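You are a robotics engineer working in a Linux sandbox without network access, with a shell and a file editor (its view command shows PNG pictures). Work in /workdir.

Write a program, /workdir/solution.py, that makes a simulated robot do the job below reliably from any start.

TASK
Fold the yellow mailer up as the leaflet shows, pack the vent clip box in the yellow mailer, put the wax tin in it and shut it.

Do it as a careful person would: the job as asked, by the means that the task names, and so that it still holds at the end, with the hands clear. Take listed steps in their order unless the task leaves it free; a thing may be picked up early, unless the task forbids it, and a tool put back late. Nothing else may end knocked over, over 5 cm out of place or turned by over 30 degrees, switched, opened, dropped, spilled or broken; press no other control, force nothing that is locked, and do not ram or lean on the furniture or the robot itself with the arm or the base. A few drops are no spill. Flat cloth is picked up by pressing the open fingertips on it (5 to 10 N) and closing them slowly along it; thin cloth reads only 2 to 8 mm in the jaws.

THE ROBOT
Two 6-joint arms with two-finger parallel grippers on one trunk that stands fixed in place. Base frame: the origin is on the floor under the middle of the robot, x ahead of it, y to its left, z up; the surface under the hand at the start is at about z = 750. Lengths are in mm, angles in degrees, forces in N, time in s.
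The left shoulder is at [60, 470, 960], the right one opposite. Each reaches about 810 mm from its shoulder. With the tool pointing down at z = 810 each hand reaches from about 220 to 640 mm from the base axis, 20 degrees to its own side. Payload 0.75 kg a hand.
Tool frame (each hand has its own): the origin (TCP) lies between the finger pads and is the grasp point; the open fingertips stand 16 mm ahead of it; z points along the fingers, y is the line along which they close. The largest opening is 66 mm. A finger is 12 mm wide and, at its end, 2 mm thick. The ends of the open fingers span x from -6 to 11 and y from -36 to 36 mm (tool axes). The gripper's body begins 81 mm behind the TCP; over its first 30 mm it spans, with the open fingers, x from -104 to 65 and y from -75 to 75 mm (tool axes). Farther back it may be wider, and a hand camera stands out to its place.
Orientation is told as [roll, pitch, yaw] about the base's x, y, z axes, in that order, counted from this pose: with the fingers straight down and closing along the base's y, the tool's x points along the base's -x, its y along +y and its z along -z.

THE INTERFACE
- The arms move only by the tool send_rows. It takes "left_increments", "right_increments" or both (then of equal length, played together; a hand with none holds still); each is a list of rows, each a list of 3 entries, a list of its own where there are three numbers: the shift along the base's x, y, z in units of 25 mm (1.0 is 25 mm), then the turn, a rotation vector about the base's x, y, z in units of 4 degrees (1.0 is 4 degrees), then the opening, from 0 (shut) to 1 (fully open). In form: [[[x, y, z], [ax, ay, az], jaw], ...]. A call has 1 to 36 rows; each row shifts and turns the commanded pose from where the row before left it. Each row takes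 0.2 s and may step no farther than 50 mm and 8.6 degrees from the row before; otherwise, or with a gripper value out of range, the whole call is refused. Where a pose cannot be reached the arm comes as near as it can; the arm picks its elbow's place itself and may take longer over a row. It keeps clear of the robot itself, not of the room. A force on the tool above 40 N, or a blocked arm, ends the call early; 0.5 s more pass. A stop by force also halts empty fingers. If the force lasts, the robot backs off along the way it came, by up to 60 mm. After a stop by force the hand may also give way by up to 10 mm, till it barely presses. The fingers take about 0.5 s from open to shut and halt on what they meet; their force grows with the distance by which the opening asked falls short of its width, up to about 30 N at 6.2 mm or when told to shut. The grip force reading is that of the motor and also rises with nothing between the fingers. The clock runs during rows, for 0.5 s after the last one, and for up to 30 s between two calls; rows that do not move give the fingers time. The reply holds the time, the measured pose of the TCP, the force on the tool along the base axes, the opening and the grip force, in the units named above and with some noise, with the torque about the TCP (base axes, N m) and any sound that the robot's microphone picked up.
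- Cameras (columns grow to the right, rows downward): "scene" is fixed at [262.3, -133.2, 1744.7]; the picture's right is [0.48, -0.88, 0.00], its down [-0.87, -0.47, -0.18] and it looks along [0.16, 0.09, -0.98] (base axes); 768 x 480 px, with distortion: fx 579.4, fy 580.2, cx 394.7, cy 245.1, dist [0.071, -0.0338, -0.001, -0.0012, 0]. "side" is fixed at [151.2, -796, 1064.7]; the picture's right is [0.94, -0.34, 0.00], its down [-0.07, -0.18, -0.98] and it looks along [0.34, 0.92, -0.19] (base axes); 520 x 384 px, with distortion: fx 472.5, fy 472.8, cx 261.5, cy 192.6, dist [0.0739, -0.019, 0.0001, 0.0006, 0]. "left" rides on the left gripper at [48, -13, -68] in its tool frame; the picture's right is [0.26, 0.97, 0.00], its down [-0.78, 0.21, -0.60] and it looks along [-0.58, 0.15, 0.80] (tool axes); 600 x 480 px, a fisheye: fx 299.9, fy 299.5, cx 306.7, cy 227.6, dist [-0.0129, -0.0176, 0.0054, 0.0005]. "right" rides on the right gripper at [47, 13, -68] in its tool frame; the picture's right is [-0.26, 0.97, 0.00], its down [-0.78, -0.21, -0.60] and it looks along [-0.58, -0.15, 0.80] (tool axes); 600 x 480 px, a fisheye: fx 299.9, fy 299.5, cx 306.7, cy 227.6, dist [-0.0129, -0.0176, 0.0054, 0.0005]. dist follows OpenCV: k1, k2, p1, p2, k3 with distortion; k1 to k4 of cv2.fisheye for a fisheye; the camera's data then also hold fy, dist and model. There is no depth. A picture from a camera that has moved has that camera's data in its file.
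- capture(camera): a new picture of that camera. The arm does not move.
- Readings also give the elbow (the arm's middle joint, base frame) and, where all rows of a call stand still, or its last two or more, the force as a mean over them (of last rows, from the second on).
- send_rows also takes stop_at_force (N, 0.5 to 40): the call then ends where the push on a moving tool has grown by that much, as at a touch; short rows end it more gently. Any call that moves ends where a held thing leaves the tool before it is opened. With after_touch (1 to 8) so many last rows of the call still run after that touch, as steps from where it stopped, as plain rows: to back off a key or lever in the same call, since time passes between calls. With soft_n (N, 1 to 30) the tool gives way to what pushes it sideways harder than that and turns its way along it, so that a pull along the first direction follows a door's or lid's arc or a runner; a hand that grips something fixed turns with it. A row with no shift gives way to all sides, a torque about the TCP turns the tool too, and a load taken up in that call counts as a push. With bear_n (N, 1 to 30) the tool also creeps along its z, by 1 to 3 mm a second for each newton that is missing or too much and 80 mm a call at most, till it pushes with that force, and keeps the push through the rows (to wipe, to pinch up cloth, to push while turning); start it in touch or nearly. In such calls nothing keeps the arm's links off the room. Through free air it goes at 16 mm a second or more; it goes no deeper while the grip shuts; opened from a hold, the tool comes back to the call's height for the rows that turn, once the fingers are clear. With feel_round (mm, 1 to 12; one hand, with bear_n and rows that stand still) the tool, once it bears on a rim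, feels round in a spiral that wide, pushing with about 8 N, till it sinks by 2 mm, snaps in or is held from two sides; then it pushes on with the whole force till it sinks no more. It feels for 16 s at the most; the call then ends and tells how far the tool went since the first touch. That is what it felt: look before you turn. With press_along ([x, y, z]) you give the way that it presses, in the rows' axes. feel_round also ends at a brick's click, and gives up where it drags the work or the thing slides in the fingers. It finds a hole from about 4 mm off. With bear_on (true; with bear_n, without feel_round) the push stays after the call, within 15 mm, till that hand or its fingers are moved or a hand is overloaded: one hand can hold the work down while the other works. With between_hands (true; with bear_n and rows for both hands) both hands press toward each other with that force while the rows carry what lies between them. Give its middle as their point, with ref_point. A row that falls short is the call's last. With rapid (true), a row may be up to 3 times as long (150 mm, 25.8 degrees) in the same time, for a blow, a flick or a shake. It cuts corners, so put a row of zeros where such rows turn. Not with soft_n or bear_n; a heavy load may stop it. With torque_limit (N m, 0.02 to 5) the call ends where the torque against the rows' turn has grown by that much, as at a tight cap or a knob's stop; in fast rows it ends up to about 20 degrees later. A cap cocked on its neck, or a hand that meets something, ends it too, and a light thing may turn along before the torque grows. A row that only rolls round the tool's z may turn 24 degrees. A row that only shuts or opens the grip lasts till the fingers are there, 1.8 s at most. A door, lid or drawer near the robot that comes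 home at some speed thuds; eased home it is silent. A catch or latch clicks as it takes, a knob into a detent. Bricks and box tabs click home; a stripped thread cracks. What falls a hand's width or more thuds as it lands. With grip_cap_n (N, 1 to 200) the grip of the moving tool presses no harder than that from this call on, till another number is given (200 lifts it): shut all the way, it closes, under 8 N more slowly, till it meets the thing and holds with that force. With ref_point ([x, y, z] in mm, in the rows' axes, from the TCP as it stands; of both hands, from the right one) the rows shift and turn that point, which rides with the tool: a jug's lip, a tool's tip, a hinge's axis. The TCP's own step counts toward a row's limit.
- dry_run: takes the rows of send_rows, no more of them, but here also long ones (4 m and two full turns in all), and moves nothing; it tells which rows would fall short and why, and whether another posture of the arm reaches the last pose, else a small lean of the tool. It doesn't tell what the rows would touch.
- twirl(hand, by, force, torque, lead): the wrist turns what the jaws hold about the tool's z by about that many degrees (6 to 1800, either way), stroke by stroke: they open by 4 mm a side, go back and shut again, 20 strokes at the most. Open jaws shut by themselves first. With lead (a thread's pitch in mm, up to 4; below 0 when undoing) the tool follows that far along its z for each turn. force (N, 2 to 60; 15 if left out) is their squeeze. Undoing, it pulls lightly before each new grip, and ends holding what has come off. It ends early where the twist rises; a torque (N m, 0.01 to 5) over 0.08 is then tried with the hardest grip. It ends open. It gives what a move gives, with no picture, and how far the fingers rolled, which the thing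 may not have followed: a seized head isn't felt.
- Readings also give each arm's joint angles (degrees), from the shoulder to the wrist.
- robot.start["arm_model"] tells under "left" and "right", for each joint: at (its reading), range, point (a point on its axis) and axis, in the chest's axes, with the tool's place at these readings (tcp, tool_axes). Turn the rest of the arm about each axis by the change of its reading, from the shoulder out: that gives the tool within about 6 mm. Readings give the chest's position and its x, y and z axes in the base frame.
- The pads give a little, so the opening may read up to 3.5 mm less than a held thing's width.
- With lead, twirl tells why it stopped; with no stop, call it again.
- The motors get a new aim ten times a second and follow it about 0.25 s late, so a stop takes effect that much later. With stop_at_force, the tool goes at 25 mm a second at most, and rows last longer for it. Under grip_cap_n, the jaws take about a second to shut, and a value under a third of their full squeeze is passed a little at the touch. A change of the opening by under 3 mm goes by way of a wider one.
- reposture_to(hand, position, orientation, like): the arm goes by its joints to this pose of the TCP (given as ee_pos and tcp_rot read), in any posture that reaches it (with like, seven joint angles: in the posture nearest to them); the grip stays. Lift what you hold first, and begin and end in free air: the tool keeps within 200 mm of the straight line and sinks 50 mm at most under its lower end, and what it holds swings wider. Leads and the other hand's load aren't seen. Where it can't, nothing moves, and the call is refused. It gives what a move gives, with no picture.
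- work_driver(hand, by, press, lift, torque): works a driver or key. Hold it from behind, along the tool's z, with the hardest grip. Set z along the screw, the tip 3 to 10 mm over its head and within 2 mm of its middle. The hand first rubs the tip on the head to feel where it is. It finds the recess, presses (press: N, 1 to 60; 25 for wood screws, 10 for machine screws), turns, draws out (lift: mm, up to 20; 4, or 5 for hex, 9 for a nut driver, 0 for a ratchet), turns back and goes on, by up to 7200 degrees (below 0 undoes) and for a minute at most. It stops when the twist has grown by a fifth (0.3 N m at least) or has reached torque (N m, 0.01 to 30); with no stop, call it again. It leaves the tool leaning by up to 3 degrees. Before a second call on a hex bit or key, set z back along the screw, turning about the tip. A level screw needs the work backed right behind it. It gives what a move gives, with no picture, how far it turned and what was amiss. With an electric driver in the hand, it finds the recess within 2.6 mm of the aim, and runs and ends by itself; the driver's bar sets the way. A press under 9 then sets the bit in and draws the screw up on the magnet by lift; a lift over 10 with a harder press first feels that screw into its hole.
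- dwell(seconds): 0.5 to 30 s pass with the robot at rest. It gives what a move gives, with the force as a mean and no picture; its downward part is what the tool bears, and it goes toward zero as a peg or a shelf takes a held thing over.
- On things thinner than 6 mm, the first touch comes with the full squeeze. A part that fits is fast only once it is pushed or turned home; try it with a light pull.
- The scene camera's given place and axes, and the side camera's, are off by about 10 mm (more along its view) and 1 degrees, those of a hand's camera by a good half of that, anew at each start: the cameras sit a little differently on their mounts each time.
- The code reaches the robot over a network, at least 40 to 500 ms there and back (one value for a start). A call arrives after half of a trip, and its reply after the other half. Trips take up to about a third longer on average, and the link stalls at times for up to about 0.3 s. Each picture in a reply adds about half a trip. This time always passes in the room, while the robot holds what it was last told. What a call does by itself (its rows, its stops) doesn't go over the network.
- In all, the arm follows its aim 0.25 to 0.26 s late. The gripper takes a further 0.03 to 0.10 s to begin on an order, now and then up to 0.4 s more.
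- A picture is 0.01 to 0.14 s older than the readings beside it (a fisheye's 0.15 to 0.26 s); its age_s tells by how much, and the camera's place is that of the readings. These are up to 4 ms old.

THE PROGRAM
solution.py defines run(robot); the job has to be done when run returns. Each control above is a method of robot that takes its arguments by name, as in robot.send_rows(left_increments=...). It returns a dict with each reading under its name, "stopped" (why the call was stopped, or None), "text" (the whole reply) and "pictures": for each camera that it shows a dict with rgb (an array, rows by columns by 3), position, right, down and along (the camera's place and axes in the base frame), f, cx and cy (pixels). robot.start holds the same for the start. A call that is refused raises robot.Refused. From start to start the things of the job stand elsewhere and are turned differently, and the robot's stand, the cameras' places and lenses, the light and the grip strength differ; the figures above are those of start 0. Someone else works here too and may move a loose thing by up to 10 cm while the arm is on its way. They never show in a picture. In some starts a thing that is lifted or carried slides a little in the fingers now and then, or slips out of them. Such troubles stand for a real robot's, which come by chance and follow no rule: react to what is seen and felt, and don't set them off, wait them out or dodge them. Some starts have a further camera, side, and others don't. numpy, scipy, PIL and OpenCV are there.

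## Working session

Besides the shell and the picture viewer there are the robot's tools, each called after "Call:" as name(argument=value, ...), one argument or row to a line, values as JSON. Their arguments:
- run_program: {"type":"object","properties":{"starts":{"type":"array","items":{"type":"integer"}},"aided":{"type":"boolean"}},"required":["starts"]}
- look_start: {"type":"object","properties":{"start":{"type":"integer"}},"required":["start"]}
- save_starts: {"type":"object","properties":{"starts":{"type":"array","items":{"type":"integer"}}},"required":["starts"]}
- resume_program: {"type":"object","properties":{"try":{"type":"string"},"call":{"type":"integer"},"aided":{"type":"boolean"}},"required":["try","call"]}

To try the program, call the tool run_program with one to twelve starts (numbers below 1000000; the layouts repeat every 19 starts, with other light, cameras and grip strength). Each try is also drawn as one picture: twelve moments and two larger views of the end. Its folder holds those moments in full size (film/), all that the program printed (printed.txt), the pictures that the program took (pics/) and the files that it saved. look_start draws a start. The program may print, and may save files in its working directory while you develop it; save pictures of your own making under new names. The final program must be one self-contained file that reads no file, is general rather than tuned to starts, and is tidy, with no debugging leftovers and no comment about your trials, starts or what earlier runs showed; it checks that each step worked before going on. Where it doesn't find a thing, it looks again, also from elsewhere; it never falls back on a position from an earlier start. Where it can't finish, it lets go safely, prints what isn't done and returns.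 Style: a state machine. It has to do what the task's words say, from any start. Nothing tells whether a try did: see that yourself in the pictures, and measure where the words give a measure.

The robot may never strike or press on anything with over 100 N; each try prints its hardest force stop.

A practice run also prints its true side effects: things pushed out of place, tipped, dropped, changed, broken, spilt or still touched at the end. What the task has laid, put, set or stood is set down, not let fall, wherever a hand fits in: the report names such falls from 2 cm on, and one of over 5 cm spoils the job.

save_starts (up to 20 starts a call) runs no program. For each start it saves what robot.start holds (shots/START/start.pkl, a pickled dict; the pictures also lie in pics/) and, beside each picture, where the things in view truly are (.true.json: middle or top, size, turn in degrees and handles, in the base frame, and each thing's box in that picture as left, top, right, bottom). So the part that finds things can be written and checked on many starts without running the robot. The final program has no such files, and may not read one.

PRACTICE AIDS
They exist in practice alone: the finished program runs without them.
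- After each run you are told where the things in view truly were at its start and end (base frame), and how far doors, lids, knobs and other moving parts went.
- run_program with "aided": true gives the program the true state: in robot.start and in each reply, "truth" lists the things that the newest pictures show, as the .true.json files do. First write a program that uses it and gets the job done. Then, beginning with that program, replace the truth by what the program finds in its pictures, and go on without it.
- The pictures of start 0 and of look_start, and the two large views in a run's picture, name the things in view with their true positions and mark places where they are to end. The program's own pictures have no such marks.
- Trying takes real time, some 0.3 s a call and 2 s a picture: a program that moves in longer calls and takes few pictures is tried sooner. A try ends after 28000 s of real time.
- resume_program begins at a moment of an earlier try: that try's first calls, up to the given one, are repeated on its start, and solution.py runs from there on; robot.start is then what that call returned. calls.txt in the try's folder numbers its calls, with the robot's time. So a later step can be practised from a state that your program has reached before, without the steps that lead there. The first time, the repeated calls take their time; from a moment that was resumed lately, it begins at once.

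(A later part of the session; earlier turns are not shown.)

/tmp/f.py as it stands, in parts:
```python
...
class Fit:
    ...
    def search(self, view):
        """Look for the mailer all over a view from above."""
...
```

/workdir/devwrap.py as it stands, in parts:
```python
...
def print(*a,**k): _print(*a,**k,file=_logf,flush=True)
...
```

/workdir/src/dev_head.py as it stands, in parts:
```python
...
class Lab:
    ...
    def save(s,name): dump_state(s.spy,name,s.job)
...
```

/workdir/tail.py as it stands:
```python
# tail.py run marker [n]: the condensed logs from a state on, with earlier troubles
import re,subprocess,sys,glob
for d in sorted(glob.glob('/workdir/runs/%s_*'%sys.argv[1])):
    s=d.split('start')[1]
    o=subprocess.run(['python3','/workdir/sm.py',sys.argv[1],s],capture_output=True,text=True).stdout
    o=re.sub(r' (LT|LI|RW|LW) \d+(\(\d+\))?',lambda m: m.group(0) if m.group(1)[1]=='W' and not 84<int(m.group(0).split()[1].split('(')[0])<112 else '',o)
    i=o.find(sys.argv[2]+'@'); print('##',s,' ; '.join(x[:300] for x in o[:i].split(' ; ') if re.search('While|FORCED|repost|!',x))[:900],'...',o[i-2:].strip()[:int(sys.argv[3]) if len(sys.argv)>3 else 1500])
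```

Call:
run_program(
  starts=[115,116,122,123,125],
  aided=true,
)

```text
start 115: the program ran to its end; ended at 1109 s after 500 calls; force stops 0; side effects: none; picture: runs/066_start115/film.png
truly, at the start (base frame, mm): yellow mailer middle [353.0, 0.0, 751.0], turned -69.0 degrees; vent clip box middle [478.0, 285.0, 758.0], turned -34.0 degrees; yellow mailer inside top [357.0, 1.0, 753.0], turned -69.0 degrees; wax tin middle [531.0, -134.0, 758.0], turned -68.0 degrees; yellow mailer right front ear middle [322.0, -130.0, 751.0], turned to -0.0 degrees (shut 90.0, open 0.0); yellow mailer right outer wall middle [396.0, -115.0, 751.0], turned to -0.0 degrees (shut 90.0, open 0.0); yellow mailer right wall top middle [408.0, -146.0, 751.0], turned to -0.0 degrees (shut 90.0, open 0.0); yellow mailer front wall middle [282.0, -27.0, 751.0], turned to 0.0 degrees (shut 90.0, open 0.0); yellow mailer right inner wall middle [419.0, -176.0, 751.0], turned to -0.0 degrees (shut 90.0, open 0.0); yellow mailer right back ear middle [461.0, -77.0, 751.0], turned to 0.0 degrees (shut 90.0, open 0.0); yellow mailer back wall middle [424.0, 26.0, 751.0], turned to -0.0 degrees (shut 90.0, open 0.0); yellow mailer left front ear middle [245.0, 76.0, 751.0], turned to -0.0 degrees (shut 90.0, open 0.0); yellow mailer right lid wing middle [530.0, -44.0, 751.0], turned to 0.0 degrees (shut 90.0, open 0.0); yellow mailer left back ear middle [384.0, 129.0, 751.0], turned to 0.0 degrees (shut 90.0, open 0.0); yellow mailer left inner wall middle [287.0, 175.0, 751.0], turned to -0.0 degrees (shut 90.0, open 0.0); yellow mailer left wall top middle [298.0, 146.0, 751.0], turned to -0.0 degrees (shut 90.0, open 0.0)
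truly, at the end (base frame, mm): yellow mailer middle [373.0, -3.0, 751.0], turned -86.0 degrees; vent clip box middle [372.0, 36.0, 761.0], turned 4.0 degrees; yellow mailer inside top [377.0, -3.0, 753.0], turned -86.0 degrees; wax tin middle [379.0, -31.0, 761.0], turned -74.0 degrees; yellow mailer left lid wing middle [392.0, 78.0, 851.0], turned to 95.7 degrees (shut 90.0, open 0.0); yellow mailer right lid wing middle [403.0, -81.0, 851.0], turned to 94.7 degrees (shut 90.0, open 0.0); yellow mailer right wall top middle [380.0, -93.0, 811.0], turned to 77.4 degrees (shut 90.0, open 0.0); yellow mailer left wall top middle [366.0, 87.0, 810.0], turned to 94.3 degrees (shut 90.0, open 0.0); yellow mailer right front ear middle [352.0, -95.0, 780.0], turned to 89.4 degrees (shut 90.0, open 0.0); yellow mailer right outer wall middle [380.0, -96.0, 781.0], turned to 89.6 degrees (shut 90.0, open 0.0); yellow mailer left outer wall middle [366.0, 90.0, 781.0], turned to 89.6 degrees (shut 90.0, open 0.0); yellow mailer right inner wall middle [379.0, -89.0, 783.0], turned to 101.8 degrees (shut 90.0, open 0.0); yellow mailer left front ear middle [339.0, 85.0, 780.0], turned to 89.4 degrees (shut 90.0, open 0.0); yellow mailer left inner wall middle [367.0, 83.0, 781.0], turned to 85.0 degrees (shut 90.0, open 0.0); yellow mailer left back ear middle [396.0, 89.0, 781.0], turned to 89.3 degrees (shut 90.0, open 0.0); yellow mailer right back ear middle [409.0, -91.0, 781.0], turned to 89.4 degrees (shut 90.0, open 0.0)
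truly, parts that move: yellow mailer right front ear turns from 90 (shut) to 0 (open) degrees: -0 at the start, -16.4 to 145.9 on the way, 89.4 at the end; yellow mailer right outer wall turns from 90 (shut) to 0 (open) degrees: -0 at the start, -0 to 90.5 on the way, 89.6 at the end; yellow mailer right wall top turns from 90 (shut) to 0 (open) degrees: -0 at the start, -0.9 to 83.5 on the way, 77.4 at the end; yellow mailer front wall turns from 90 (shut) to 0 (open) degrees: 0 at the start, 0 to 144 on the way, 88.3 at the end; yellow mailer right inner wall turns from 90 (shut) to 0 (open) degrees: -0 at the start, -0 to 110.8 on the way, 101.8 at the end; yellow mailer right back ear turns from 90 (shut) to 0 (open) degrees: 0 at the start, -5.3 to 143.5 on the way, 89.4 at the end; yellow mailer back wall turns from 90 (shut) to 0 (open) degrees: -0 at the start, -0 to 138.3 on the way, 84.4 at the end; yellow mailer left front ear turns from 90 (shut) to 0 (open) degrees: -0 at the start, -16.4 to 152.2 on the way, 89.4 at the end

start 116: the program ran to its end; ended at 924 s after 427 calls; force stops 0; side effects: none; picture: runs/066_start116/film.png
truly, at the start (base frame, mm): yellow mailer middle [349.0, 65.0, 751.0], turned -106.0 degrees; vent clip box middle [538.0, 235.0, 758.0], turned 8.0 degrees; yellow mailer inside top [353.0, 64.0, 753.0], turned -106.0 degrees; wax tin middle [555.0, -213.0, 758.0], turned -40.0 degrees; yellow mailer left outer wall middle [382.0, 183.0, 751.0], turned to -0.0 degrees (shut 90.0, open 0.0); yellow mailer left wall top middle [391.0, 215.0, 751.0], turned to -0.0 degrees (shut 90.0, open 0.0); yellow mailer left inner wall middle [400.0, 245.0, 751.0], turned to -0.0 degrees (shut 90.0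, open 0.0); yellow mailer left front ear middle [307.0, 191.0, 751.0], turned to -0.0 degrees (shut 90.0, open 0.0); yellow mailer left back ear middle [451.0, 150.0, 751.0], turned to 0.0 degrees (shut 90.0, open 0.0); yellow mailer front wall middle [276.0, 85.0, 751.0], turned to 0.0 degrees (shut 90.0, open 0.0); yellow mailer back wall middle [422.0, 44.0, 751.0], turned to -0.0 degrees (shut 90.0, open 0.0); yellow mailer left lid wing middle [521.0, 123.0, 751.0], turned to 0.0 degrees (shut 90.0, open 0.0); yellow mailer lid middle [494.0, 24.0, 751.0], turned to -0.0 degrees (shut 90.0, open 0.0); green cloth middle [308.0, -416.0, 769.0]; pink cloth middle [461.0, -438.0, 764.0]; yellow mailer right front ear middle [247.0, -21.0, 751.0], turned to -0.0 degrees (shut 90.0, open 0.0)
truly, at the end (base frame, mm): yellow mailer middle [367.0, 28.0, 752.0], turned -89.0 degrees; vent clip box middle [374.0, 67.0, 761.0], turned 0.0 degrees; yellow mailer inside top [371.0, 28.0, 753.0], turned -89.0 degrees; wax tin middle [374.0, 2.0, 761.0], turned -51.0 degrees; green cloth middle [308.0, -416.0, 769.0]; pivot cap middle [315.0, 465.0, 756.0], turned -90.0 degrees; yellow mailer left wall top middle [366.0, 118.0, 810.0], turned to 95.0 degrees (shut 90.0, open 0.0); pink cloth middle [461.0, -438.0, 764.0]; yellow mailer left front ear middle [339.0, 118.0, 780.0], turned to 89.4 degrees (shut 90.0, open 0.0); yellow mailer left outer wall middle [366.0, 122.0, 781.0], turned to 89.5 degrees (shut 90.0, open 0.0); yellow mailer left inner wall middle [366.0, 115.0, 781.0], turned to 85.0 degrees (shut 90.0, open 0.0); yellow mailer left lid wing middle [372.0, 108.0, 787.0], turned to 95.5 degrees (shut 90.0, open 0.0); spoiler middle [315.0, 550.0, 758.0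], turned -90.0 degrees; yellow mailer left back ear middle [394.0, 119.0, 780.0], turned to 89.4 degrees (shut 90.0, open 0.0); yellow mailer right wall top middle [368.0, -62.0, 811.0], turned to 81.1 degrees (shut 90.0, open 0.0); pivot cap middle [380.0, 565.0, 756.0], turned -90.0 degrees
truly, parts that move: yellow mailer left outer wall turns from 90 (shut) to 0 (open) degrees: -0 at the start, -0.2 to 90.5 on the way, 89.5 at the end; yellow mailer left wall top turns from 90 (shut) to 0 (open) degrees: -0 at the start, -1.3 to 95.2 on the way, 95 at the end; yellow mailer left inner wall turns from 90 (shut) to 0 (open) degrees: -0 at the start, -0 to 102.5 on the way, 85 at the end; yellow mailer left front ear turns from 90 (shut) to 0 (open) degrees: -0 at the start, -13.7 to 148.2 on the way, 89.4 at the end; yellow mailer left back ear turns from 90 (shut) to 0 (open) degrees: 0 at the start, -5.6 to 144.3 on the way, 89.4 at the end; yellow mailer front wall turns from 90 (shut) to 0 (open) degrees: 0 at the start, 0 to 143 on the way, 89.8 at the end; yellow mailer back wall turns from 90 (shut) to 0 (open) degrees: -0 at the start, -0 to 138.5 on the way, 81.9 at the end; yellow mailer left lid wing turns from 90 (shut) to 0 (open) degrees: 0 at the start, 0 to 162 on the way, 95.5 at the end

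start 122: the program ran to its end; ended at 1166 s after 483 calls; force stops 0; side effects: none; picture: runs/066_start122/film.png
truly, at the start (base frame, mm): yellow mailer middle [357.0, -109.0, 751.0], turned -96.0 degrees; vent clip box middle [462.0, 168.0, 758.0], turned -141.0 degrees; yellow mailer inside top [361.0, -109.0, 753.0], turned -96.0 degrees; wax tin middle [591.0, -323.0, 758.0], turned -115.0 degrees; yellow mailer left inner wall middle [378.0, 78.0, 751.0], turned to -0.0 degrees (shut 90.0, open 0.0); yellow mailer left wall top middle [375.0, 46.0, 751.0], turned to -0.0 degrees (shut 90.0, open 0.0); yellow mailer left outer wall middle [371.0, 13.0, 751.0], turned to -0.0 degrees (shut 90.0, open 0.0); yellow mailer left front ear middle [295.0, 9.0, 751.0], turned to -0.0 degrees (shut 90.0, open 0.0); yellow mailer left back ear middle [443.0, -8.0, 751.0], turned to 0.0 degrees (shut 90.0, open 0.0); yellow mailer right inner wall middle [336.0, -296.0, 751.0], turned to -0.0 degrees (shut 90.0, open 0.0); yellow mailer right wall top middle [340.0, -264.0, 751.0], turned to -0.0 degrees (shut 90.0, open 0.0); yellow mailer front wall middle [282.0, -101.0, 751.0], turned to 0.0 degrees (shut 90.0, open 0.0); yellow mailer right back ear middle [419.0, -227.0, 751.0], turned to 0.0 degrees (shut 90.0, open 0.0); yellow mailer left lid wing middle [518.0, -23.0, 751.0], turned to 0.0 degrees (shut 90.0, open 0.0); yellow mailer right outer wall middle [343.0, -231.0, 751.0], turned to -0.0 degrees (shut 90.0, open 0.0); yellow mailer right lid wing middle [495.0, -228.0, 751.0], turned to 0.0 degrees (shut 90.0, open 0.0)
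truly, at the end (base frame, mm): yellow mailer middle [377.0, -18.0, 751.0], turned -84.0 degrees; vent clip box middle [379.0, 21.0, 761.0], turned -174.0 degrees; yellow mailer inside top [381.0, -18.0, 753.0], turned -84.0 degrees; wax tin middle [386.0, -46.0, 761.0], turned -107.0 degrees; yellow mailer left lid wing middle [398.0, 65.0, 852.0], turned to 94.7 degrees (shut 90.0, open 0.0); yellow mailer right wall top middle [386.0, -108.0, 811.0], turned to 78.5 degrees (shut 90.0, open 0.0); yellow mailer right lid wing middle [414.0, -94.0, 852.0], turned to 96.4 degrees (shut 90.0, open 0.0); yellow mailer left wall top middle [368.0, 71.0, 811.0], turned to 88.6 degrees (shut 90.0, open 0.0); yellow mailer right front ear middle [356.0, -111.0, 782.0], turned to 89.3 degrees (shut 90.0, open 0.0); yellow mailer right outer wall middle [386.0, -111.0, 781.0], turned to 89.5 degrees (shut 90.0, open 0.0); pivot cap middle [315.0, 315.0, 756.0], turned -90.0 degrees; yellow mailer right inner wall middle [386.0, -104.0, 783.0], turned to 100.7 degrees (shut 90.0, open 0.0); yellow mailer left outer wall middle [368.0, 75.0, 781.0], turned to 90.1 degrees (shut 90.0, open 0.0); yellow mailer left front ear middle [338.0, 68.0, 782.0], turned to 89.6 degrees (shut 90.0, open 0.0); yellow mailer left inner wall middle [368.0, 67.0, 782.0], turned to 90.7 degrees (shut 90.0, open 0.0); yellow mailer left back ear middle [398.0, 74.0, 782.0], turned to 89.6 degrees (shut 90.0, open 0.0)
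truly, parts that move: yellow mailer left inner wall turns from 90 (shut) to 0 (open) degrees: -0 at the start, -0 to 103 on the way, 90.7 at the end; yellow mailer left wall top turns from 90 (shut) to 0 (open) degrees: -0 at the start, -0.9 to 96.2 on the way, 88.6 at the end; yellow mailer left outer wall turns from 90 (shut) to 0 (open) degrees: -0 at the start, -0.1 to 90.6 on the way, 90.1 at the end; yellow mailer left front ear turns from 90 (shut) to 0 (open) degrees: -0 at the start, -16.6 to 145.2 on the way, 89.6 at the end; yellow mailer left back ear turns from 90 (shut) to 0 (open) degrees: 0 at the start, -6 to 146.2 on the way, 89.6 at the end; yellow mailer right inner wall turns from 90 (shut) to 0 (open) degrees: -0 at the start, -0 to 108.9 on the way, 100.7 at the end; yellow mailer right wall top turns from 90 (shut) to 0 (open) degrees: -0 at the start, -0.9 to 84 on the way, 78.5 at the end; yellow mailer front wall turns from 90 (shut) to 0 (open) degrees: 0 at the start, 0 to 144.1 on the way, 82.7 at the end

start 123: the program ran to its end; ended at 247 s after 107 calls; force stops 0; side effects: none; picture: runs/066_start123/film.png
truly, at the start (base frame, mm): yellow mailer middle [367.0, -27.0, 751.0], turned -109.0 degrees; vent clip box middle [343.0, 211.0, 758.0], turned 36.0 degrees; yellow mailer inside top [371.0, -29.0, 753.0], turned -109.0 degrees; wax tin middle [520.0, -273.0, 758.0], turned 160.0 degrees; yellow mailer left front ear middle [333.0, 101.0, 751.0], turned to -0.0 degrees (shut 90.0, open 0.0); yellow mailer right outer wall middle [326.0, -144.0, 751.0], turned to -0.0 degrees (shut 90.0, open 0.0); yellow mailer right wall top middle [315.0, -175.0, 751.0], turned to -0.0 degrees (shut 90.0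, open 0.0); yellow mailer right inner wall middle [305.0, -205.0, 751.0], turned to -0.0 degrees (shut 90.0, open 0.0); yellow mailer right front ear middle [260.0, -107.0, 751.0], turned to -0.0 degrees (shut 90.0, open 0.0); yellow mailer left outer wall middle [408.0, 89.0, 751.0], turned to -0.0 degrees (shut 90.0, open 0.0); yellow mailer left wall top middle [418.0, 120.0, 751.0], turned to -0.0 degrees (shut 90.0, open 0.0); yellow mailer right back ear middle [401.0, -156.0, 751.0], turned to 0.0 degrees (shut 90.0, open 0.0); yellow mailer left inner wall middle [429.0, 150.0, 751.0], turned to -0.0 degrees (shut 90.0, open 0.0); yellow mailer front wall middle [296.0, -2.0, 751.0], turned to 0.0 degrees (shut 90.0, open 0.0); yellow mailer back wall middle [439.0, -53.0, 751.0], turned to -0.0 degrees (shut 90.0, open 0.0); yellow mailer left back ear middle [474.0, 52.0, 751.0], turned to 0.0 degrees (shut 90.0, open 0.0)
truly, at the end (base frame, mm): yellow mailer middle [367.0, -27.0, 751.0], turned -109.0 degrees; vent clip box middle [325.0, 238.0, 785.0], turned 58.0 degrees; yellow mailer inside top [371.0, -29.0, 753.0], turned -109.0 degrees; wax tin middle [520.0, -273.0, 758.0], turned 160.0 degrees; yellow mailer right inner wall middle [305.0, -205.0, 751.0], turned to -0.0 degrees (shut 90.0, open 0.0); yellow mailer right wall top middle [315.0, -175.0, 751.0], turned to -0.0 degrees (shut 90.0, open 0.0); yellow mailer right outer wall middle [326.0, -144.0, 751.0], turned to -0.0 degrees (shut 90.0, open 0.0); yellow mailer right back ear middle [401.0, -156.0, 751.0], turned to 0.0 degrees (shut 90.0, open 0.0); yellow mailer left front ear middle [333.0, 101.0, 751.0], turned to -0.0 degrees (shut 90.0, open 0.0); yellow mailer left inner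 wall middle [429.0, 150.0, 751.0], turned to -0.0 degrees (shut 90.0, open 0.0); yellow mailer left wall top middle [418.0, 120.0, 751.0], turned to -0.0 degrees (shut 90.0, open 0.0); yellow mailer left outer wall middle [408.0, 89.0, 751.0], turned to -0.0 degrees (shut 90.0, open 0.0); yellow mailer right front ear middle [260.0, -107.0, 751.0], turned to -0.0 degrees (shut 90.0, open 0.0); pivot cap middle [315.0, 365.0, 756.0], turned -90.0 degrees; yellow mailer right lid wing middle [474.0, -174.0, 751.0], turned to 0.0 degrees (shut 90.0, open 0.0); yellow mailer back wall middle [439.0, -53.0, 751.0], turned to -0.0 degrees (shut 90.0, open 0.0)
truly, parts that move: yellow mailer left front ear turns from 90 (shut) to 0 (open) degrees: -0 at the start, -0 to -0 on the way, -0 at the end; yellow mailer right outer wall turns from 90 (shut) to 0 (open) degrees: -0 at the start, -0 to -0 on the way, -0 at the end; yellow mailer right wall top turns from 90 (shut) to 0 (open) degrees: -0 at the start, -0 to -0 on the way, -0 at the end; yellow mailer right inner wall turns from 90 (shut) to 0 (open) degrees: -0 at the start, -0 to -0 on the way, -0 at the end; yellow mailer right front ear turns from 90 (shut) to 0 (open) degrees: -0 at the start, -0 to -0 on the way, -0 at the end; yellow mailer left outer wall turns from 90 (shut) to 0 (open) degrees: -0 at the start, -0 to -0 on the way, -0 at the end; yellow mailer left wall top turns from 90 (shut) to 0 (open) degrees: -0 at the start, -0 to -0 on the way, -0 at the end; yellow mailer right back ear turns from 90 (shut) to 0 (open) degrees: 0 at the start, 0 to 0 on the way, 0 at the end

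start 125: the program ran to its end; ended at 1101 s after 533 calls; force stops 0; side effects: none; picture: runs/066_start125/film.png
truly, at the start (base frame, mm): yellow mailer middle [351.0, -79.0, 751.0], turned -87.0 degrees; vent clip box middle [490.0, 162.0, 758.0], turned -86.0 degrees; yellow mailer inside top [355.0, -79.0, 753.0], turned -87.0 degrees; wax tin middle [498.0, -309.0, 758.0], turned -136.0 degrees; yellow mailer right outer wall middle [358.0, -202.0, 751.0], turned to -0.0 degrees (shut 90.0, open 0.0); yellow mailer right wall top middle [360.0, -235.0, 751.0], turned to -0.0 degrees (shut 90.0, open 0.0); yellow mailer right inner wall middle [362.0, -266.0, 751.0], turned to -0.0 degrees (shut 90.0, open 0.0); yellow mailer left inner wall middle [341.0, 109.0, 751.0], turned to -0.0 degrees (shut 90.0, open 0.0); yellow mailer left wall top middle [343.0, 77.0, 751.0], turned to -0.0 degrees (shut 90.0, open 0.0); yellow mailer right back ear middle [432.0, -185.0, 751.0], turned to 0.0 degrees (shut 90.0, open 0.0); yellow mailer right front ear middle [283.0, -193.0, 751.0], turned to -0.0 degrees (shut 90.0, open 0.0); yellow mailer left outer wall middle [345.0, 44.0, 751.0], turned to -0.0 degrees (shut 90.0, open 0.0); yellow mailer left front ear middle [271.0, 27.0, 751.0], turned to -0.0 degrees (shut 90.0, open 0.0); yellow mailer left back ear middle [420.0, 35.0, 751.0], turned to 0.0 degrees (shut 90.0, open 0.0); yellow mailer right lid wing middle [507.0, -174.0, 751.0], turned to 0.0 degrees (shut 90.0, open 0.0); yellow mailer back wall middle [428.0, -75.0, 751.0], turned to -0.0 degrees (shut 90.0, open 0.0)
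truly, at the end (base frame, mm): yellow mailer middle [382.0, -15.0, 751.0], turned -83.0 degrees; vent clip box middle [381.0, 24.0, 761.0], turned 7.0 degrees; yellow mailer inside top [386.0, -15.0, 753.0], turned -83.0 degrees; wax tin middle [391.0, -42.0, 761.0], turned -142.0 degrees; yellow mailer right wall top middle [392.0, -105.0, 811.0], turned to 77.8 degrees (shut 90.0, open 0.0); yellow mailer right lid wing middle [418.0, -91.0, 851.0], turned to 96.5 degrees (shut 90.0, open 0.0); yellow mailer left lid wing middle [399.0, 68.0, 851.0], turned to 92.8 degrees (shut 90.0, open 0.0); yellow mailer right front ear middle [364.0, -108.0, 781.0], turned to 89.3 degrees (shut 90.0, open 0.0); yellow mailer left wall top middle [371.0, 74.0, 810.0], turned to 90.4 degrees (shut 90.0, open 0.0); yellow mailer right outer wall middle [393.0, -108.0, 781.0], turned to 89.6 degrees (shut 90.0, open 0.0); pivot cap middle [315.0, 315.0, 756.0], turned -90.0 degrees; yellow mailer right inner wall middle [392.0, -101.0, 783.0], turned to 101.4 degrees (shut 90.0, open 0.0); yellow mailer left outer wall middle [371.0, 77.0, 781.0], turned to 90.0 degrees (shut 90.0, open 0.0); yellow mailer right back ear middle [422.0, -101.0, 782.0], turned to 89.3 degrees (shut 90.0, open 0.0); yellow mailer left front ear middle [343.0, 71.0, 781.0], turned to 89.5 degrees (shut 90.0, open 0.0); yellow mailer left inner wall middle [372.0, 70.0, 782.0], turned to 88.9 degrees (shut 90.0, open 0.0)
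truly, parts that move: yellow mailer right outer wall turns from 90 (shut) to 0 (open) degrees: -0 at the start, -0 to 90.6 on the way, 89.6 at the end; yellow mailer right wall top turns from 90 (shut) to 0 (open) degrees: -0 at the start, -0.8 to 84.7 on the way, 77.8 at the end; yellow mailer right inner wall turns from 90 (shut) to 0 (open) degrees: -0 at the start, -0 to 106.3 on the way, 101.4 at the end; yellow mailer left inner wall turns from 90 (shut) to 0 (open) degrees: -0 at the start, -0 to 103.2 on the way, 88.9 at the end; yellow mailer left wall top turns from 90 (shut) to 0 (open) degrees: -0 at the start, -1.2 to 97.3 on the way, 90.4 at the end; yellow mailer right back ear turns from 90 (shut) to 0 (open) degrees: 0 at the start, -5.4 to 142.9 on the way, 89.3 at the end; yellow mailer right front ear turns from 90 (shut) to 0 (open) degrees: -0 at the start, -15 to 145.3 on the way, 89.3 at the end; yellow mailer left outer wall turns from 90 (shut) to 0 (open) degrees: -0 at the start, -0.1 to 90.6 on the way, 90 at the end
```

```bash
cd /workdir; python3 tail.py 066 shl 1700; python3 sm.py 066 123 -a | cut -c1-700
```

```text
## 115  ... 25shl@377 <squeezed> <slid> |[16 1 -0] e[2 -0 -0] <hold> FORCED shallow tuck <sq open> F 81 LID 71 TUCK 70 While shutting the lid: the lid does not go home. ; 26shl@398 |[16 -0 -0] F 82 LID 46 TUCK 44 ; 27rel@405 <hold> F30 |[16 -1 -0] F 83 LID 47 <raised> LID 6 TUCK 96 |[19 -3 1] F 82 B 82 LID 18 TUCK 55 ; 28shl@425 <hold> <sq open> LID 82 TUCK 57 <home> F32 TUCK 31 While shutting the lid: the lid does not go home. ; 29shl@435 |[21 -3 1] e[2 -0 -0] F 83 LID 51 TUCK 49 ; 30rel@442 <hold> F25 |[20 -3 1] F 83 LID 52 <raised> TUCK 101 |[23 -3 3] F 83 B 84 LID 13 TUCK 59 ; 31shl@461 <hold> <sq open> LID 78 TUCK 64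 While shutting the lid: the lid does not go home. ; 32shl@472 |[23 -4 3] F 89 LID 45 TUCK 52 RT 82(77) ; 33rel@479 <hold> F27 RT 77 |[23 -5 2] F 89 LID 46 RT 82(77) <raised> TUCK 99 RT 77 |[26 -3 4] F 88 B 86 LID 12 TUCK 57 RT 82(77) Not done: shutting the lid, taking the hands away. end t1109
## 116  ... 24shl@353 <squeezed> <slid> |[17 0 0] <hold> <hold> <sq open> M[-2 -3 -1] LID 66 TUCK 99 While shutting the lid: FORCED after enter. ; 25shl@380 |[16 -1 -0] LID 36 TUCK 59 ; 26rel@387 <hold> F25 |[16 -2 -0] LID 36 <raised> LID 3 TUCK 97 |[18 -2 1] B 83 LID 15 TUCK 54 ; 27shl@407 <hold> <sq open> LID 77 TUCK 88 <squared> F 90 B? 91 LID 92 |[18 -1 0] F 90 LID 91 TUCK 84 ; 28.retire@426 The mailer is folded, packed and shut. end t924
## 122  ... 25shl@361 <squeezed> <slid> |[16 0 0] <hold> FORCED shallow tuck <sq open> F 80 LID 72 TUCK 69 <home> F30 F 81 LID 84 TUCK 35 While shutting the lid: the lid does not go home. ; 26shl@381 |[15 -1 -0] F 82 LID 47 TUCK 54 ; 27rel@388 <hold> TUCK 49 |[14 -2 0] F 82 LID 47 TUCK 55(49) <raised> M[3 -1 1] LID 6 TUCK 95 |[19 -3 2] F 82 B 81 LID 21 TUCK 54 ; 28shl@407 <hold> <sq open> LID 83 TUCK 56 <home> F35 TUCK 31 While shutting the lid: the lid does not go home. ; 29shl@417 |[21 -4 2] F 82 LID 51 TUCK 48 RW 118(96) ; 30rel@424 <hold> F25 |[20 -4 2] F 82 LID 53 RW 118(96) <raised> M[3 -0 1] TUCK 102 |[24 -5 4] F 82 B 82 LID 13 TUCK 57 RW 116(96) ; 31shl@445 <hold> F25 <sq open> LID 79 TUCK 62 <home> F35 TUCK 32 While shutting the lid: the lid does not go home. ; 32shl@455 |[25 -7 4] F 83 LID 49 TUCK 51 RW 118(96) ; 33rel@462 <hold> F27 |[24 -7 4] F 83 LID 51 RW 118(96) <raised> M[4 1 2] TUCK 102 |[28 -6 6] F 83 B 84 LID 11 TUCK 60 RW 116(96) Not done: shutting the lid, taking the hands away. end t1166
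## 123 2mar@25 aside vent clip box [343.6 208.5  36. ] [556. 204.] 31 box left [345 210 36] 0.94 true[343 237 758 39] While making room: the vent clip box is not in the fingers. ; 3mar@37 |[19 -17 -19] 46 box scene [335 255 66] 0.67 true[327 238 785 58] aside vent clip box [334.6 255.   66. ] [556. 204.] 50 box left None 0.40 true[327 238 785 58] While making room: the vent clip box is no longer where it was. ; 4mar@52 |[19 -17 -19] 58 box scene [335 255 66] 0.69 true[327 238 785 58] aside vent clip box [334.6 255.   66. ] [556. 204.] 65 box left None 0.40 true[327 238 785 58] While making room: the vent clip box is no longer where it was. ; 5mar@67 |[19 -17 -19] 73 box scene [335 255 66] 0.69 true[327 238 785 58] aside vent clip box [334.6 255.   66. ] [556. 204.] 78 box left None 0.40 true[327 238 785 58] While making room: the vent clip box is no longer where it was. ; 6mar@80 |[19 -17 -19]  ... 47
## 125  ... 26shl@400 <squeezed> <slid> |[16 1 1] <hold> FORCED shallow tuck <sq open> M[-0 -2 -0] F 80 LID 70 TUCK 69 While shutting the lid: the lid does not go home. ; 27shl@422 |[17 -1 0] F 82 LID 45 TUCK 55 ; 28rel@429 <hold> TUCK 49 |[17 -3 0] F 82 LID 44 TUCK 56(49) <raised> LID 7 TUCK 95 |[20 -3 2] F 81 B 82 LID 20 TUCK 52 ; 29shl@452 <hold> <sq open> LID 81 TUCK 56 <home> F31 F 82 TUCK 28 RT 78 While shutting the lid: the lid does not go home. ; 30shl@463 |[24 -6 3] e[2 0 0] F 82 LID 49 TUCK 46 RT 82(78) ; 31rel@470 <hold> F28 M[-1 -2 0] RT 78 |[24 -9 3] F 82 LID 49 RT 82(78) <raised> LID 2 TUCK 100 RT 78 |[26 -9 4] F 81 B 83 LID 15 TUCK 57 RT 82(78) ; 32shl@492 <hold> RT 78 <sq open> LID 81 TUCK 59 RT 78 <home> F30 TUCK 29 RT 78 While shutting the lid: the lid does not go home. ; 33shl@502 |[27 -12 4] F 86 LID 49 TUCK 62 RT 82(78) ; 34rel@509 <hold> F26 TUCK 50 RT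 78 |[27 -12 4] F 85 LID 49 TUCK 58(50) RT 82(78) <raised> M[2 -0 2] TUCK 99 RT 78 |[30 -11 6] F 85 B 85 LID 13 TUCK 57 RT 82(78) Not done: shutting the lid, taking the hands away. end t1101
## 066_start123
1.survey@0 off [3.3 0.3] edge 257 blank [367 -27 -19]
2.make_room@25 aside vent clip box [343.6 208.5  36. ] [556. 204.] 31 box left [345 210 36] 0.94 true[343 237 758 39] <held> While making room: the vent clip box is not in the fingers.
3.make_room@37 |[19 -17 -19] 46 box scene [335 255 66] 0.67 true[327 238 785 58] aside vent clip box [334.6 255.   66. ] [556. 204.] 50 box left None 0.40 true[327 238 785 58] While making room: the vent clip box is no longer where it was.
4.make_room@52 |[19 -17 -19] 58 box scene [335 255 66] 0.69 true[327 238 785 58] aside vent clip box [334.6 255.   66. ] [556. 204.] 65 box left None 0.40 true[327 238 785 58] While making room: the vent clip box is no longer where it was.
5.make_room@67 |[19 -17 -19] 73 box scene [335 255 66] 0.69 true[327 238 785 58] aside vent clip box [334.6 255.   66. ] [556. 204.] 78 box left None 0.40 true[327 238 785 58] While making room: the vent clip box is no longer where it was.
6.make_room@80 |[19 -17 -19] 86 box scene [335 255 66] 0.69 true[327 238 785 58] aside vent clip box [334.6 255.   66. ] [556. 204.] 91 box left None 0.40 true[327 238 785 58] While making room: the vent clip box is no longer where it was.
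7.make_room@93 |[19 -17 -19] 99 box scene [335 255 66] 0.69 true[327 238 785 58] aside vent clip box [334.6 255.   66. ] [556. 204.] 103 box left None 0.39 true[327 238 785 58] While making room: the vent clip box is no longer where it was. Not done: making room, placing the blank, creasing the front wall, creasing the back wall, standing the front wall up, standing the back wall up, folding the right ears, folding the left ears, folding the left side, folding the right side, packing the vent clip box, packing the wax tin, folding the right wing, folding the left wing, folding the tuck, opening the lid for a new try, shutting the lid, taking the hands away. end t247
```

View /workdir/runs/066_start123/film.png

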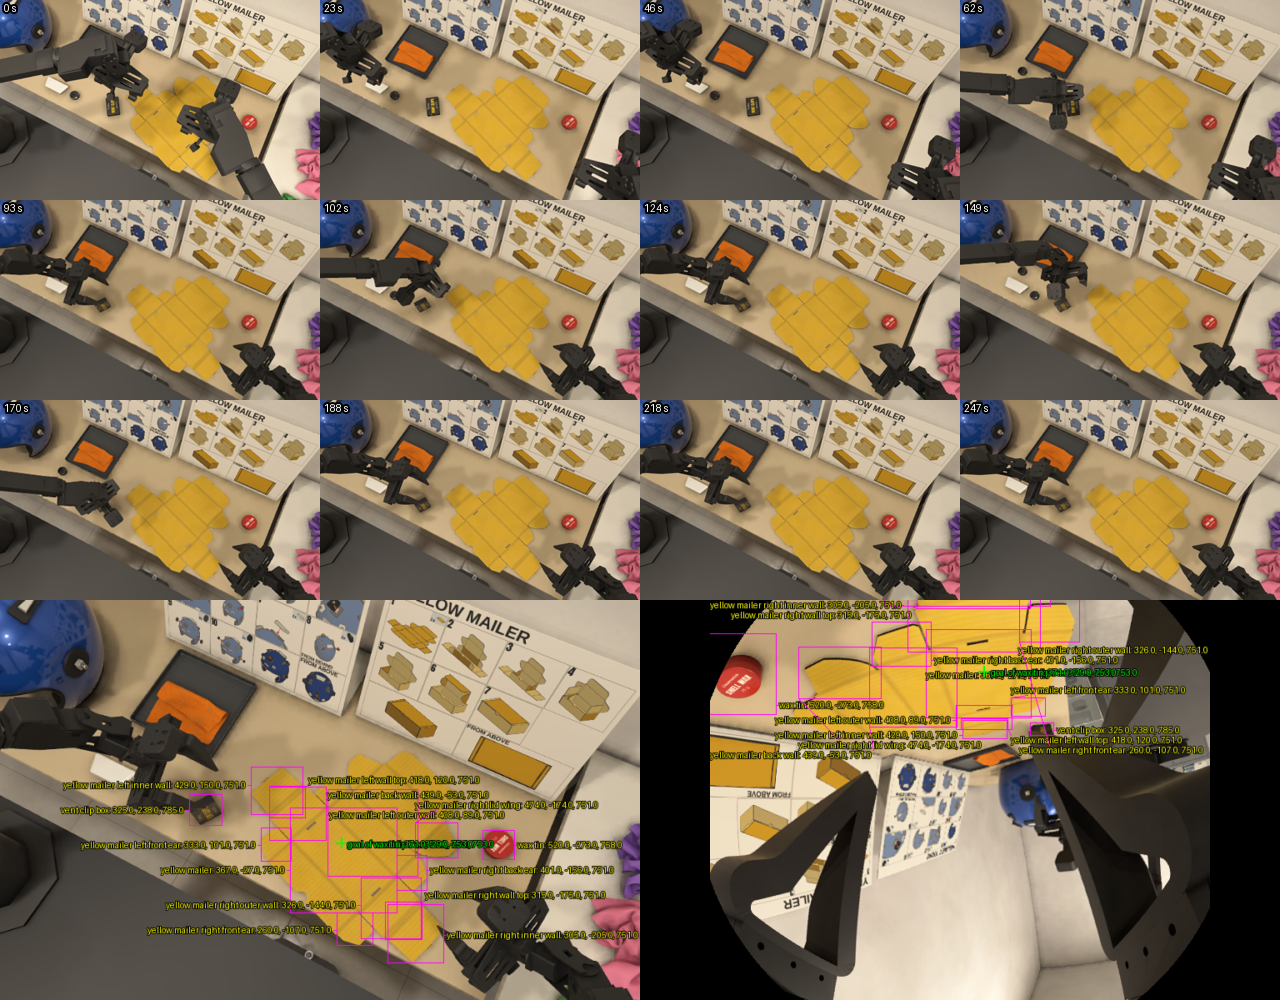

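```bash
cd /workdir; cat prog/74_carry.py; cat prog/47_things.py; sed -n 1,22p runs/066_start123/log.txt | cut -c1-250; sed -n 28,42p runs/066_start123/calls.txt | cut -c1-260; ls runs/066_start123/pics | sed -n 1,40p | tr '\n' ' '
```

```text
# ---------------------------------------------------------------- carrying the two things

GRIP_HEIGHT = 7.0       # of the fingertips over the foot of a thing
JOINT_LOW, JOINT_HIGH = np.array([-170, -95, 8, -170, 14, -170]), np.array([170, 68, 160, 170, 120, 170])


class Packer(Folder):
    """Picking things up and setting them down."""

    def in_mailer(self, place):
        """A place on the table in the mailer's frame."""
        return flat_place(inverse(self.frame) @ flat_pose(*place))

    def is_inside(self, place):
        return (np.abs(self.in_mailer(place)[:2]) < (HALF_DEPTH, HALF_WIDTH)).all()

    def foot(self, place):
        return TABLE + CARD * self.is_inside(place)

    def arm_for(self, place):
        return self.left if place[1] > 0 else self.right

    def grip_for(self, arm, thing, place, frame, *starts):
        """The hand's place (x, y, yaw) for taking a thing, and how far the hand then keeps from the card (mm).

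        The hand comes from beside the mailer, which stands at frame, or from any of the other starts.
        """
        balls, path = hand_balls(arm, thing.gap), Path(arm, frame)

        def room(tool):
            above = lifted(tool, 100)
            outer = path.placed(beside(path.local(above)))
            poses = [lifted(tool, up) for up in (0, 15, 30, 50, 75)] + sweep(arm.hand, path.placed(GATE), outer)
            poses += [t for start in (outer, *starts) for t in sweep(arm.hand, start, above)]
            points = np.array([apply(inverse(frame) @ t, balls[:, :3]) for t in poses])
            return (card_distance(points, self.angles) - balls[:, 3])[points[..., 2] > 15].min()

        def rating(yaw):
            tool = packing((place[0], place[1], yaw), self.foot(place) + GRIP_HEIGHT)
            q, clear = usual_joints(arm.hand, tool), room(tool)
            strain = np.maximum(np.maximum(JOINT_LOW - q, q - JOINT_HIGH), 0).sum()
            strain += np.linalg.norm(tool_pose(arm.hand, q)[:3, 3] - tool[:3, 3])
            return abs(yaw + 10 * arm.side) + 25 * max(0, 12 - clear) + 30 * strain, yaw, clear

        yaws = range(-100, 101, 10) if thing.round else [place[2] + k * 180 for k in (-1, 0, 1)]
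        _, yaw, clear = min(rating(yaw) for yaw in yaws if abs(yaw) <= 115)
        return np.r_[place[:2], yaw], clear

    def is_crowded(self, thing, place, frame):
        """Whether a thing on the table lies too near to a mailer at frame for a hand to get at it."""
        return not self.is_inside(place) and self.grip_for(self.arm_for(place), thing, place, frame)[1] < 8

    def take(self, thing, arm, place):
        """Pick a thing up, after a last look from just above it."""
        body, gap = self.body, thing.gap
        for k in range(4):
            grip, clear = self.grip_for(arm, thing, place, self.frame, *([arm.aim] if k else []))
            if k and clear < 4 and not self.is_inside(place):
                self.withdraw(arm)
                raise Trouble('the %s now lies too near to the mailer' % thing.name)
            hold = packing(grip, self.foot(place) + GRIP_HEIGHT)
            hover = lifted(hold, 75 if self.is_inside(place) else 50)
            way = self.path(arm)
            above = way.local(lifted(hold, 100))
            if not k:
                way.swing(GATE, gap=FULL_GAP).swing(beside(above))
            body.move(way.swing(above).to(way.local(hover)), within=1.5)
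            seen = self.spot(thing, arm, place, self.foot(place))
            if seen is None:
                self.withdraw(arm)
                raise Trouble('the %s is no longer where it was' % thing.name)
            near, place = np.linalg.norm(seen[:2] - place[:2]) < 12 and abs(sin(seen[2] - place[2])) < 0.2, seen
            if near:
                break
        else:
            raise Trouble('the %s does not stay in its place' % thing.name)
        grip = np.r_[place[:2], grip[2] + (0 if thing.round else (place[2] - grip[2] + 90) % 180 - 90)]
        hold = packing(grip, self.foot(place) + GRIP_HEIGHT)
        body.move(Path(arm).to(lifted(hold, 22), gap=gap, speed=12), within=1.5)
        body.move(Path(arm).to(hold, speed=6))
        self.carried = (thing, arm, hold)
        body.send(Path(arm).to(gap=thing.width - 2, rows=2).to(gap=0).wait(2))
        self.see('held', a=arm)
        self.check_load()

    def check_load(self):
        thing, arm, _ = self.carried
        if not thing.width - 6 < arm.width < thing.width + 3:
            raise Trouble('the %s is not in the fingers' % thing.name)

    def carry(self, path, within=None):
        self.body.move(path, within=within)
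        self.check_load()

    def set_down(self, put):
        thing, arm, _ = self.carried
        self.carry(Path(arm).to(lifted(put, 9), speed=10), within=1.5)
        self.body.send(Path(arm).to(put, push=(0, 0, -2), speed=3).wait(1))
        self.see('put', a=arm)
        self.body.send(Path(arm).to(gap=thing.width + 6, push=NO_PUSH).wait(3))
        self.carried = None
        self.body.move(Path(arm).to(lifted(put, 25), speed=8).to(lifted(put, 75), speed=14).to(gap=FULL_GAP))

    def put_back(self):
        """Break off carrying: a thing that is still in the fingers goes back to where it was taken."""
        thing, arm, hold = self.carried
        self.holding.pop(arm.hand, None)
        self.body.move(Path(arm).by((0, 0, max(0, hold[2, 3] + 80 - arm.aim[2, 3])), speed=10))
        if arm.width > thing.width - 6:
            way = self.path(arm)
            above = way.local(lifted(hold, 80))
            if apart(way.here, above)[0] > 100:
                way = self.to_gate(arm).swing(beside(above))
            self.body.move(way.swing(above))
            self.set_down(hold)
        else:
            self.carried = None
        self.withdraw(arm)

    def to_gate(self, arm):
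        """The way up from where a hand is, and out round the mailer to its side."""
        way = self.path(arm)
        way.by((0, 0, max(0, 112 - way.here[2, 3])), speed=12)
        return way.swing(beside(way.here)).swing(GATE)

    def withdraw(self, arm):
        self.body.move(self.to_gate(arm).swing(REST, gap=FULL_GAP))

    def move_aside(self, thing, place, spot):
        arm = self.arm_for(place)
        self.take(thing, arm, place)
        put = packing(np.r_[spot, -10 * arm.side], TABLE + GRIP_HEIGHT)
        self.carry(Path(arm).by((0, 0, 20), speed=8))
        way = Path(arm).swing(lifted(put, 20))
        way.steps = [(lifted(t, put[2, 3] + 20 - t[2, 3]), gap, push) for t, gap, push in way.steps]
        self.carry(way)
        self.set_down(put)
        self.withdraw(arm)

    def put_in(self, thing, place):
        """Carry a thing to its berth in the mailer, and give the place where it is then seen."""
        arm = self.arm_for((0, thing.berth) if self.is_inside(place) else place)
        self.take(thing, arm, place)
        self.carry(Path(arm).by((0, 0, 75), speed=12) if self.is_inside(place) else self.to_gate(arm))
        over = packing((3, thing.berth, 0), 88)
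        self.carry(Path(arm).to(self.frame @ moved((-15, 0, 0), over)).wait(1))
        self.holding[arm.hand] = 'thing'
        self.look()
        del self.holding[arm.hand]
        tips = apply(arm.tool, (FINGER_X, 0, TIP))
        held = self.spot(thing, arm, tips, tips[2] - GRIP_HEIGHT, 70, 0.55)
        ahead = 0 if held is None else np.clip((held[:2] - tips[:2]) @ self.frame[:2, 0], -12, 12)
        self.note('ahead', ahead)
        put = self.frame @ packing((3 - ahead, thing.berth, 0), CARD + GRIP_HEIGHT + 1)
        self.carry(Path(arm).to(lifted(put, 75), speed=12), within=1.5)
        self.set_down(put)
        place = self.spot(thing, arm, put[:2, 3], TABLE + CARD, 80)
        self.body.move(Path(arm).by((-20, 0, 10)))
        self.body.move(self.path(arm).to(GATE).swing(REST))
        return place


# ---------------------------------------------------------------- the table and the two things to pack

THICKNESS = 17.0


def closed(mask, radius):
    return cv2.morphologyEx(np.float32(mask), cv2.MORPH_CLOSE, disc(radius))


class Thing:
    """A thing to pack: its outline, its width in the grip, its berth across the mailer and its least match."""

    def __init__(self, name, outline, width, berth, least):
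        self.name, self.outline = name, np.array(outline, float)
        self.width, self.berth, self.least = width, berth, least
        self.round, self.gap = len(outline) > 4, min(66.0, width + 16)
        self.radius = np.linalg.norm(self.outline, axis=1).max()

    def corners(self, frame, scale=1.0):
        return apply(frame, np.c_[scale * self.outline, np.zeros(len(self.outline))])

    def showing(self, rgb):
        """Where a top view has the thing's colours: the tin's red, or the box's black round its yellow print."""
        r, g, b = rgb.transpose(2, 0, 1)
        if self.round:
            return closed((r > 1.9 * g + 5) & (g < 1.5 * b + 10), 8)
        pure, value = purity(rgb), rgb.max(2) / np.percentile(rgb.max(2), 85)
        black = (value < 0.45) & (pure < 0.36) & (r < 1.9 * g + 5)
        table = np.percentile(np.clip(pure[value > 0.6], 0, 0.2), 60)
        plain = black | (pure < 0.5 * table) & (closed(black, 20) > 0)
        whole = np.maximum(plain, closed(plain, 7) * cv2.dilate(np.float32(pure > 0.3), disc(3)))
        return closed(whole, 2) * (0.5 + 0.5 * cv2.dilate(whole * (pure > 0.4), disc(22)))

    def find(self, picture, camera, box, foot, hidden=None, least=None):
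        """The thing's place (x, y, yaw) within box with its foot at this height, or None."""
        lens, cell, height = Lens(picture), 1.5, foot + THICKNESS - 5
        known = np.ones(picture['rgb'].shape[:2], np.float32) if hidden is None else 1 - hidden
        known = top_view(lens, camera, known, box, height, cell)
        rgb = top_view(lens, camera, smoothed(picture, 0.5), box, height, cell)
        rgb[known < 0.99] = np.percentile(rgb[known >= 0.99], 80, axis=0)
        seen = self.showing(rgb) * known + 0.35 * (1 - known)
        place, score = match_outline(seen, box, cell, self.outline, [0] if self.round else range(-90, 90, 2), 7)
        self.score = score
        return place if score > (least or self.least) else None


BOX = Thing('vent clip box', mirrored([(-35, 23), (35, 23)]), 46, 31, 0.67)
TIN = Thing('wax tin', [27 * turn(Z, angle)[:2, 0] for angle in range(0, 360, 10)], 54, -27, 0.78)


def around(point, reach):
    return (point[0] - reach, point[0] + reach, point[1] - reach, point[1] + reach)


def finger_mask(picture, mount, gap):
    """Where a hand's own fingers, and the dark rim of its lens, are in its picture."""
    lens = Lens(picture)
    rows, columns = np.indices(picture['rgb'].shape[:2])
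    mask = (np.hypot(columns - lens.c[0], rows - lens.c[1]) > 300).astype(np.float32)
    for side in (1, -1):
        for back in range(0, 72, 6):
            corners = np.r_[finger_section(gap, side, back), finger_section(gap, side, back + 6)]
            cv2.fillConvexPoly(mask, cv2.convexHull(lens.project(apply(inverse(mount), corners)).astype(np.int32)), 1.0)
    return cv2.dilate(mask, disc(4))


class Table:
    """The table as the scene camera shows it: its front edge and the room that is free on it."""
    CELL = 2.0

    def __init__(self, picture, camera, frame):
        rgb = top_view(Lens(picture), camera, smoothed(picture, 0.5), WORKSPACE, TABLE, self.CELL)
        pure, value = purity(rgb), rgb.max(2)
        blank = self.covered([apply(frame, np.c_[BLANK, np.zeros(len(BLANK))])[:, :2]])
        beside = (cv2.dilate(blank, disc(12)) > cv2.dilate(blank, disc(4)))
        level = np.median(value[beside])
        self.bare = (np.abs(pure - np.median(pure[beside])) < 0.07) & (value > 0.55 * level)
        self.bare |= cv2.dilate(blank, disc(4)) > 0
        edges = []
        for column in range(120, 360):
            v = value[10:80, column]
            drop = (v[4:] - v[:-4]) / (v[4:] + 1)
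            steps = np.flatnonzero((drop[1:-1] > 0.1) & (drop[1:-1] >= drop[:-2]) & (drop[1:-1] > drop[2:])) + 1
            k = steps[-1] if len(steps) else None
            if k and self.bare[k + 14:80, column].all() and not blank[k + 6:k + 18, column].any():
                a, b, c = drop[k - 1:k + 2]
                edges.append(WORKSPACE[0] + (k + 12 + 0.5 * (a - c) / (a - 2 * b + c)) * self.CELL)
        self.edge = np.median(edges) if len(edges) > 20 else None

    def cells(self, points):
        return np.round((np.asarray(points)[..., :2] - (WORKSPACE[0], WORKSPACE[2])) / self.CELL).astype(np.int32)

    def covered(self, outlines):
        mask = np.zeros(self.cells((WORKSPACE[1], WORKSPACE[3])), np.uint8)
        for outline in outlines:
            cv2.fillPoly(mask, [self.cells(outline)[:, ::-1].copy()], 1)
        return mask

    def distance(self, taken):
        """For each cell, the distance in mm to the nearest that is taken."""
        return cv2.distanceTransform((taken == 0).astype(np.uint8), cv2.DIST_L2, 5) * self.CELL
== 1 survey call 0 t0
   calib [1.2 0.7 0.7 0.8 0.5 0.9] 10 [-1.2  0.1 -0.   2.   0.2 -2.1] [ 0.9 -0.1 -0.1 -1.7 -1.5 -0.2]
   off [3.3 0.3] edge 257 blank [367 -27 -19]
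== 2 make_room call 25 t42
   spot26 box scene [344 208 36] 0.90 true[345 211 758 36]
   spot27 tin scene [527 -273 0] 0.92 true[525 -272 758 -20]
   aside vent clip box [343.6 208.5  36. ] [556. 204.]
   spot31 box left [345 210 36] 0.94 true[343 237 758 39]
   held      [-103 215 2] F[-1 -2 10] w0.1 @37
While making room: the vent clip box is not in the fingers.
== 3 make_room call 37 t71
   look45 0.84/509 [19 -17 -19]
   spot46 box scene [335 255 66] 0.67 true[327 238 785 58]
   spot47 tin scene [527 -273 0] 0.92 true[525 -272 758 -20]
   aside vent clip box [334.6 255.   66. ] [556. 204.]
   spot50 box left None 0.40 true[327 238 785 58]
While making room: the vent clip box is no longer where it was.
== 4 make_room call 52 t120
   look57 0.85/526 [19 -17 -19]
   spot58 box scene [335 255 66] 0.69 true[327 238 785 58]
   spot59 tin scene [527 -273 0] 0.92 true[525 -272 758 -20]
   aside vent clip box [334.6 255.   66. ] [556. 204.]
28 54.4 s send_rows
29 62.4 s send_rows
30 63.9 s send_rows
31 64.0 s capture
32 66.1 s send_rows
33 67.0 s send_rows
34 68.0 s send_rows
35 69.6 s send_rows
36 71.4 s send_rows
37 71.4 s capture
38 73.9 s send_rows
39 81.7 s send_rows
40 84.3 s send_rows
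41 86.7 s send_rows
42 93.3 s send_rows
000_left.json 000_left.png 000_right.json 000_right.png 000_scene.json 000_scene.png 000_side.json 000_side.png 002_scene.json 002_scene.png 004_left.json 004_left.png 007_left.json 007_left.png 009_left.json 009_left.png 012_left.json 012_left.png 014_left.json 014_left.png 018_right.json 018_right.png 021_right.json 021_right.png 023_right.json 023_right.png 026_right.json 026_right.png 028_right.json 028_right.png 031_scene.json 031_scene.png 032_scene.json 032_scene.png 033_scene.json 033_scene.png 039_left.json 039_left.png 046_scene.json 046_scene.png 
```

```bash
cd /workdir; python3 - <<'EOF'
from PIL import Image
import glob
fs=sorted(glob.glob('runs/066_start123/pics/0[3-6]*.png')); print([f.split('/')[-1] for f in fs][:14])
ims=[Image.open(f) for f in fs if 'left' in f][:4]
W=Image.new('RGB',(1200,960))
for k,i in enumerate(ims): W.paste(i,(k%2*600,k//2*480))
W.save('pics/m1.png')
EOF
cat runs/066_start123/pics/039_left.json; grep -h "spot.*left\|spot.*right" runs/06[2-6]*/log.txt | python3 -c "
import sys,re
n=0
for l in sys.stdin:
    m=re.search(r'\[(.*?)\] \S+ true\[(.*?)\]',l)
    if not m: continue
    n+=1
    a=list(map(float,m.group(1).split())); b=list(map(float,m.group(2).split()))
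    if abs(a[0]-b[0])+abs(a[1]-b[1])>10: print(l.strip())
print(n)"; grep -h "spot.*None" runs/06[2-5]*/log.txt | head -20
```

```text
['031_scene.png', '032_scene.png', '033_scene.png', '039_left.png', '046_scene.png', '054_scene.png', '055_left.png', '056_right.png', '057_scene.png', '058_scene.png', '062_left.png', '069_scene.png']
{"position": [347.9, 223.5, 902.1], "right": [0.7556, -0.648, 0.0957], "down": [-0.6397, -0.6987, 0.3203], "along": [-0.1408, -0.3031, -0.9425], "f": 299.9, "cx": 306.7, "cy": 227.6, "fy": 299.5, "dist": [-0.0129, -0.0176, 0.0054, 0.0005], "model": "fisheye", "age_s": 0.179}spot267 box left [509 178 -4] 0.78 true[500 171 758 -4]
spot328 tin right [586 -176 0] 0.90 true[594 -161 758 -1]
spot31 box left [345 210 36] 0.94 true[343 237 758 39]
spot34 box left [449 159 -90] 0.72 true[439 157 758 -89]
197
   spot298 tin right None 0.54 true[343 -34 840 -32]
   spot27 tin scene None 0.46 true[411 -281 758 -2]
   spot29 tin scene None 0.43 true[411 -281 758 -2]
   spot277 tin scene None 0.58 true[560 -213 758 -69]
   spot279 tin scene None 0.57 true[560 -213 758 -69]
   spot281 tin scene None 0.57 true[560 -213 758 -69]
   spot283 tin left None 0.21 true[560 -213 758 -69]
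   spot285 tin left None 0.24 true[560 -213 758 -69]
   spot287 tin left None 0.22 true[560 -213 758 -69]
   spot290 tin right None 0.30 true[560 -213 758 -69]
   spot83 tin scene None 0.70 true[558 -185 758 13]
   spot288 tin right None 0.50 true[338 -32 840 64]
   spot313 tin right None 0.53 true[337 -34 839 31]
   spot27 tin scene None 0.43 true[410 -281 758 -2]
   spot29 tin scene None 0.42 true[410 -281 758 -2]
   spot351 tin right None 0.46 true[352 -34 843 -11]
   spot82 tin scene None 0.70 true[558 -186 758 14]
   spot291 tin right None 0.52 true[351 -39 840 -32]
   spot354 tin right None 0.53 true[344 -38 841 65]
   spot307 tin right None 0.51 true[351 -33 839 -30]
```

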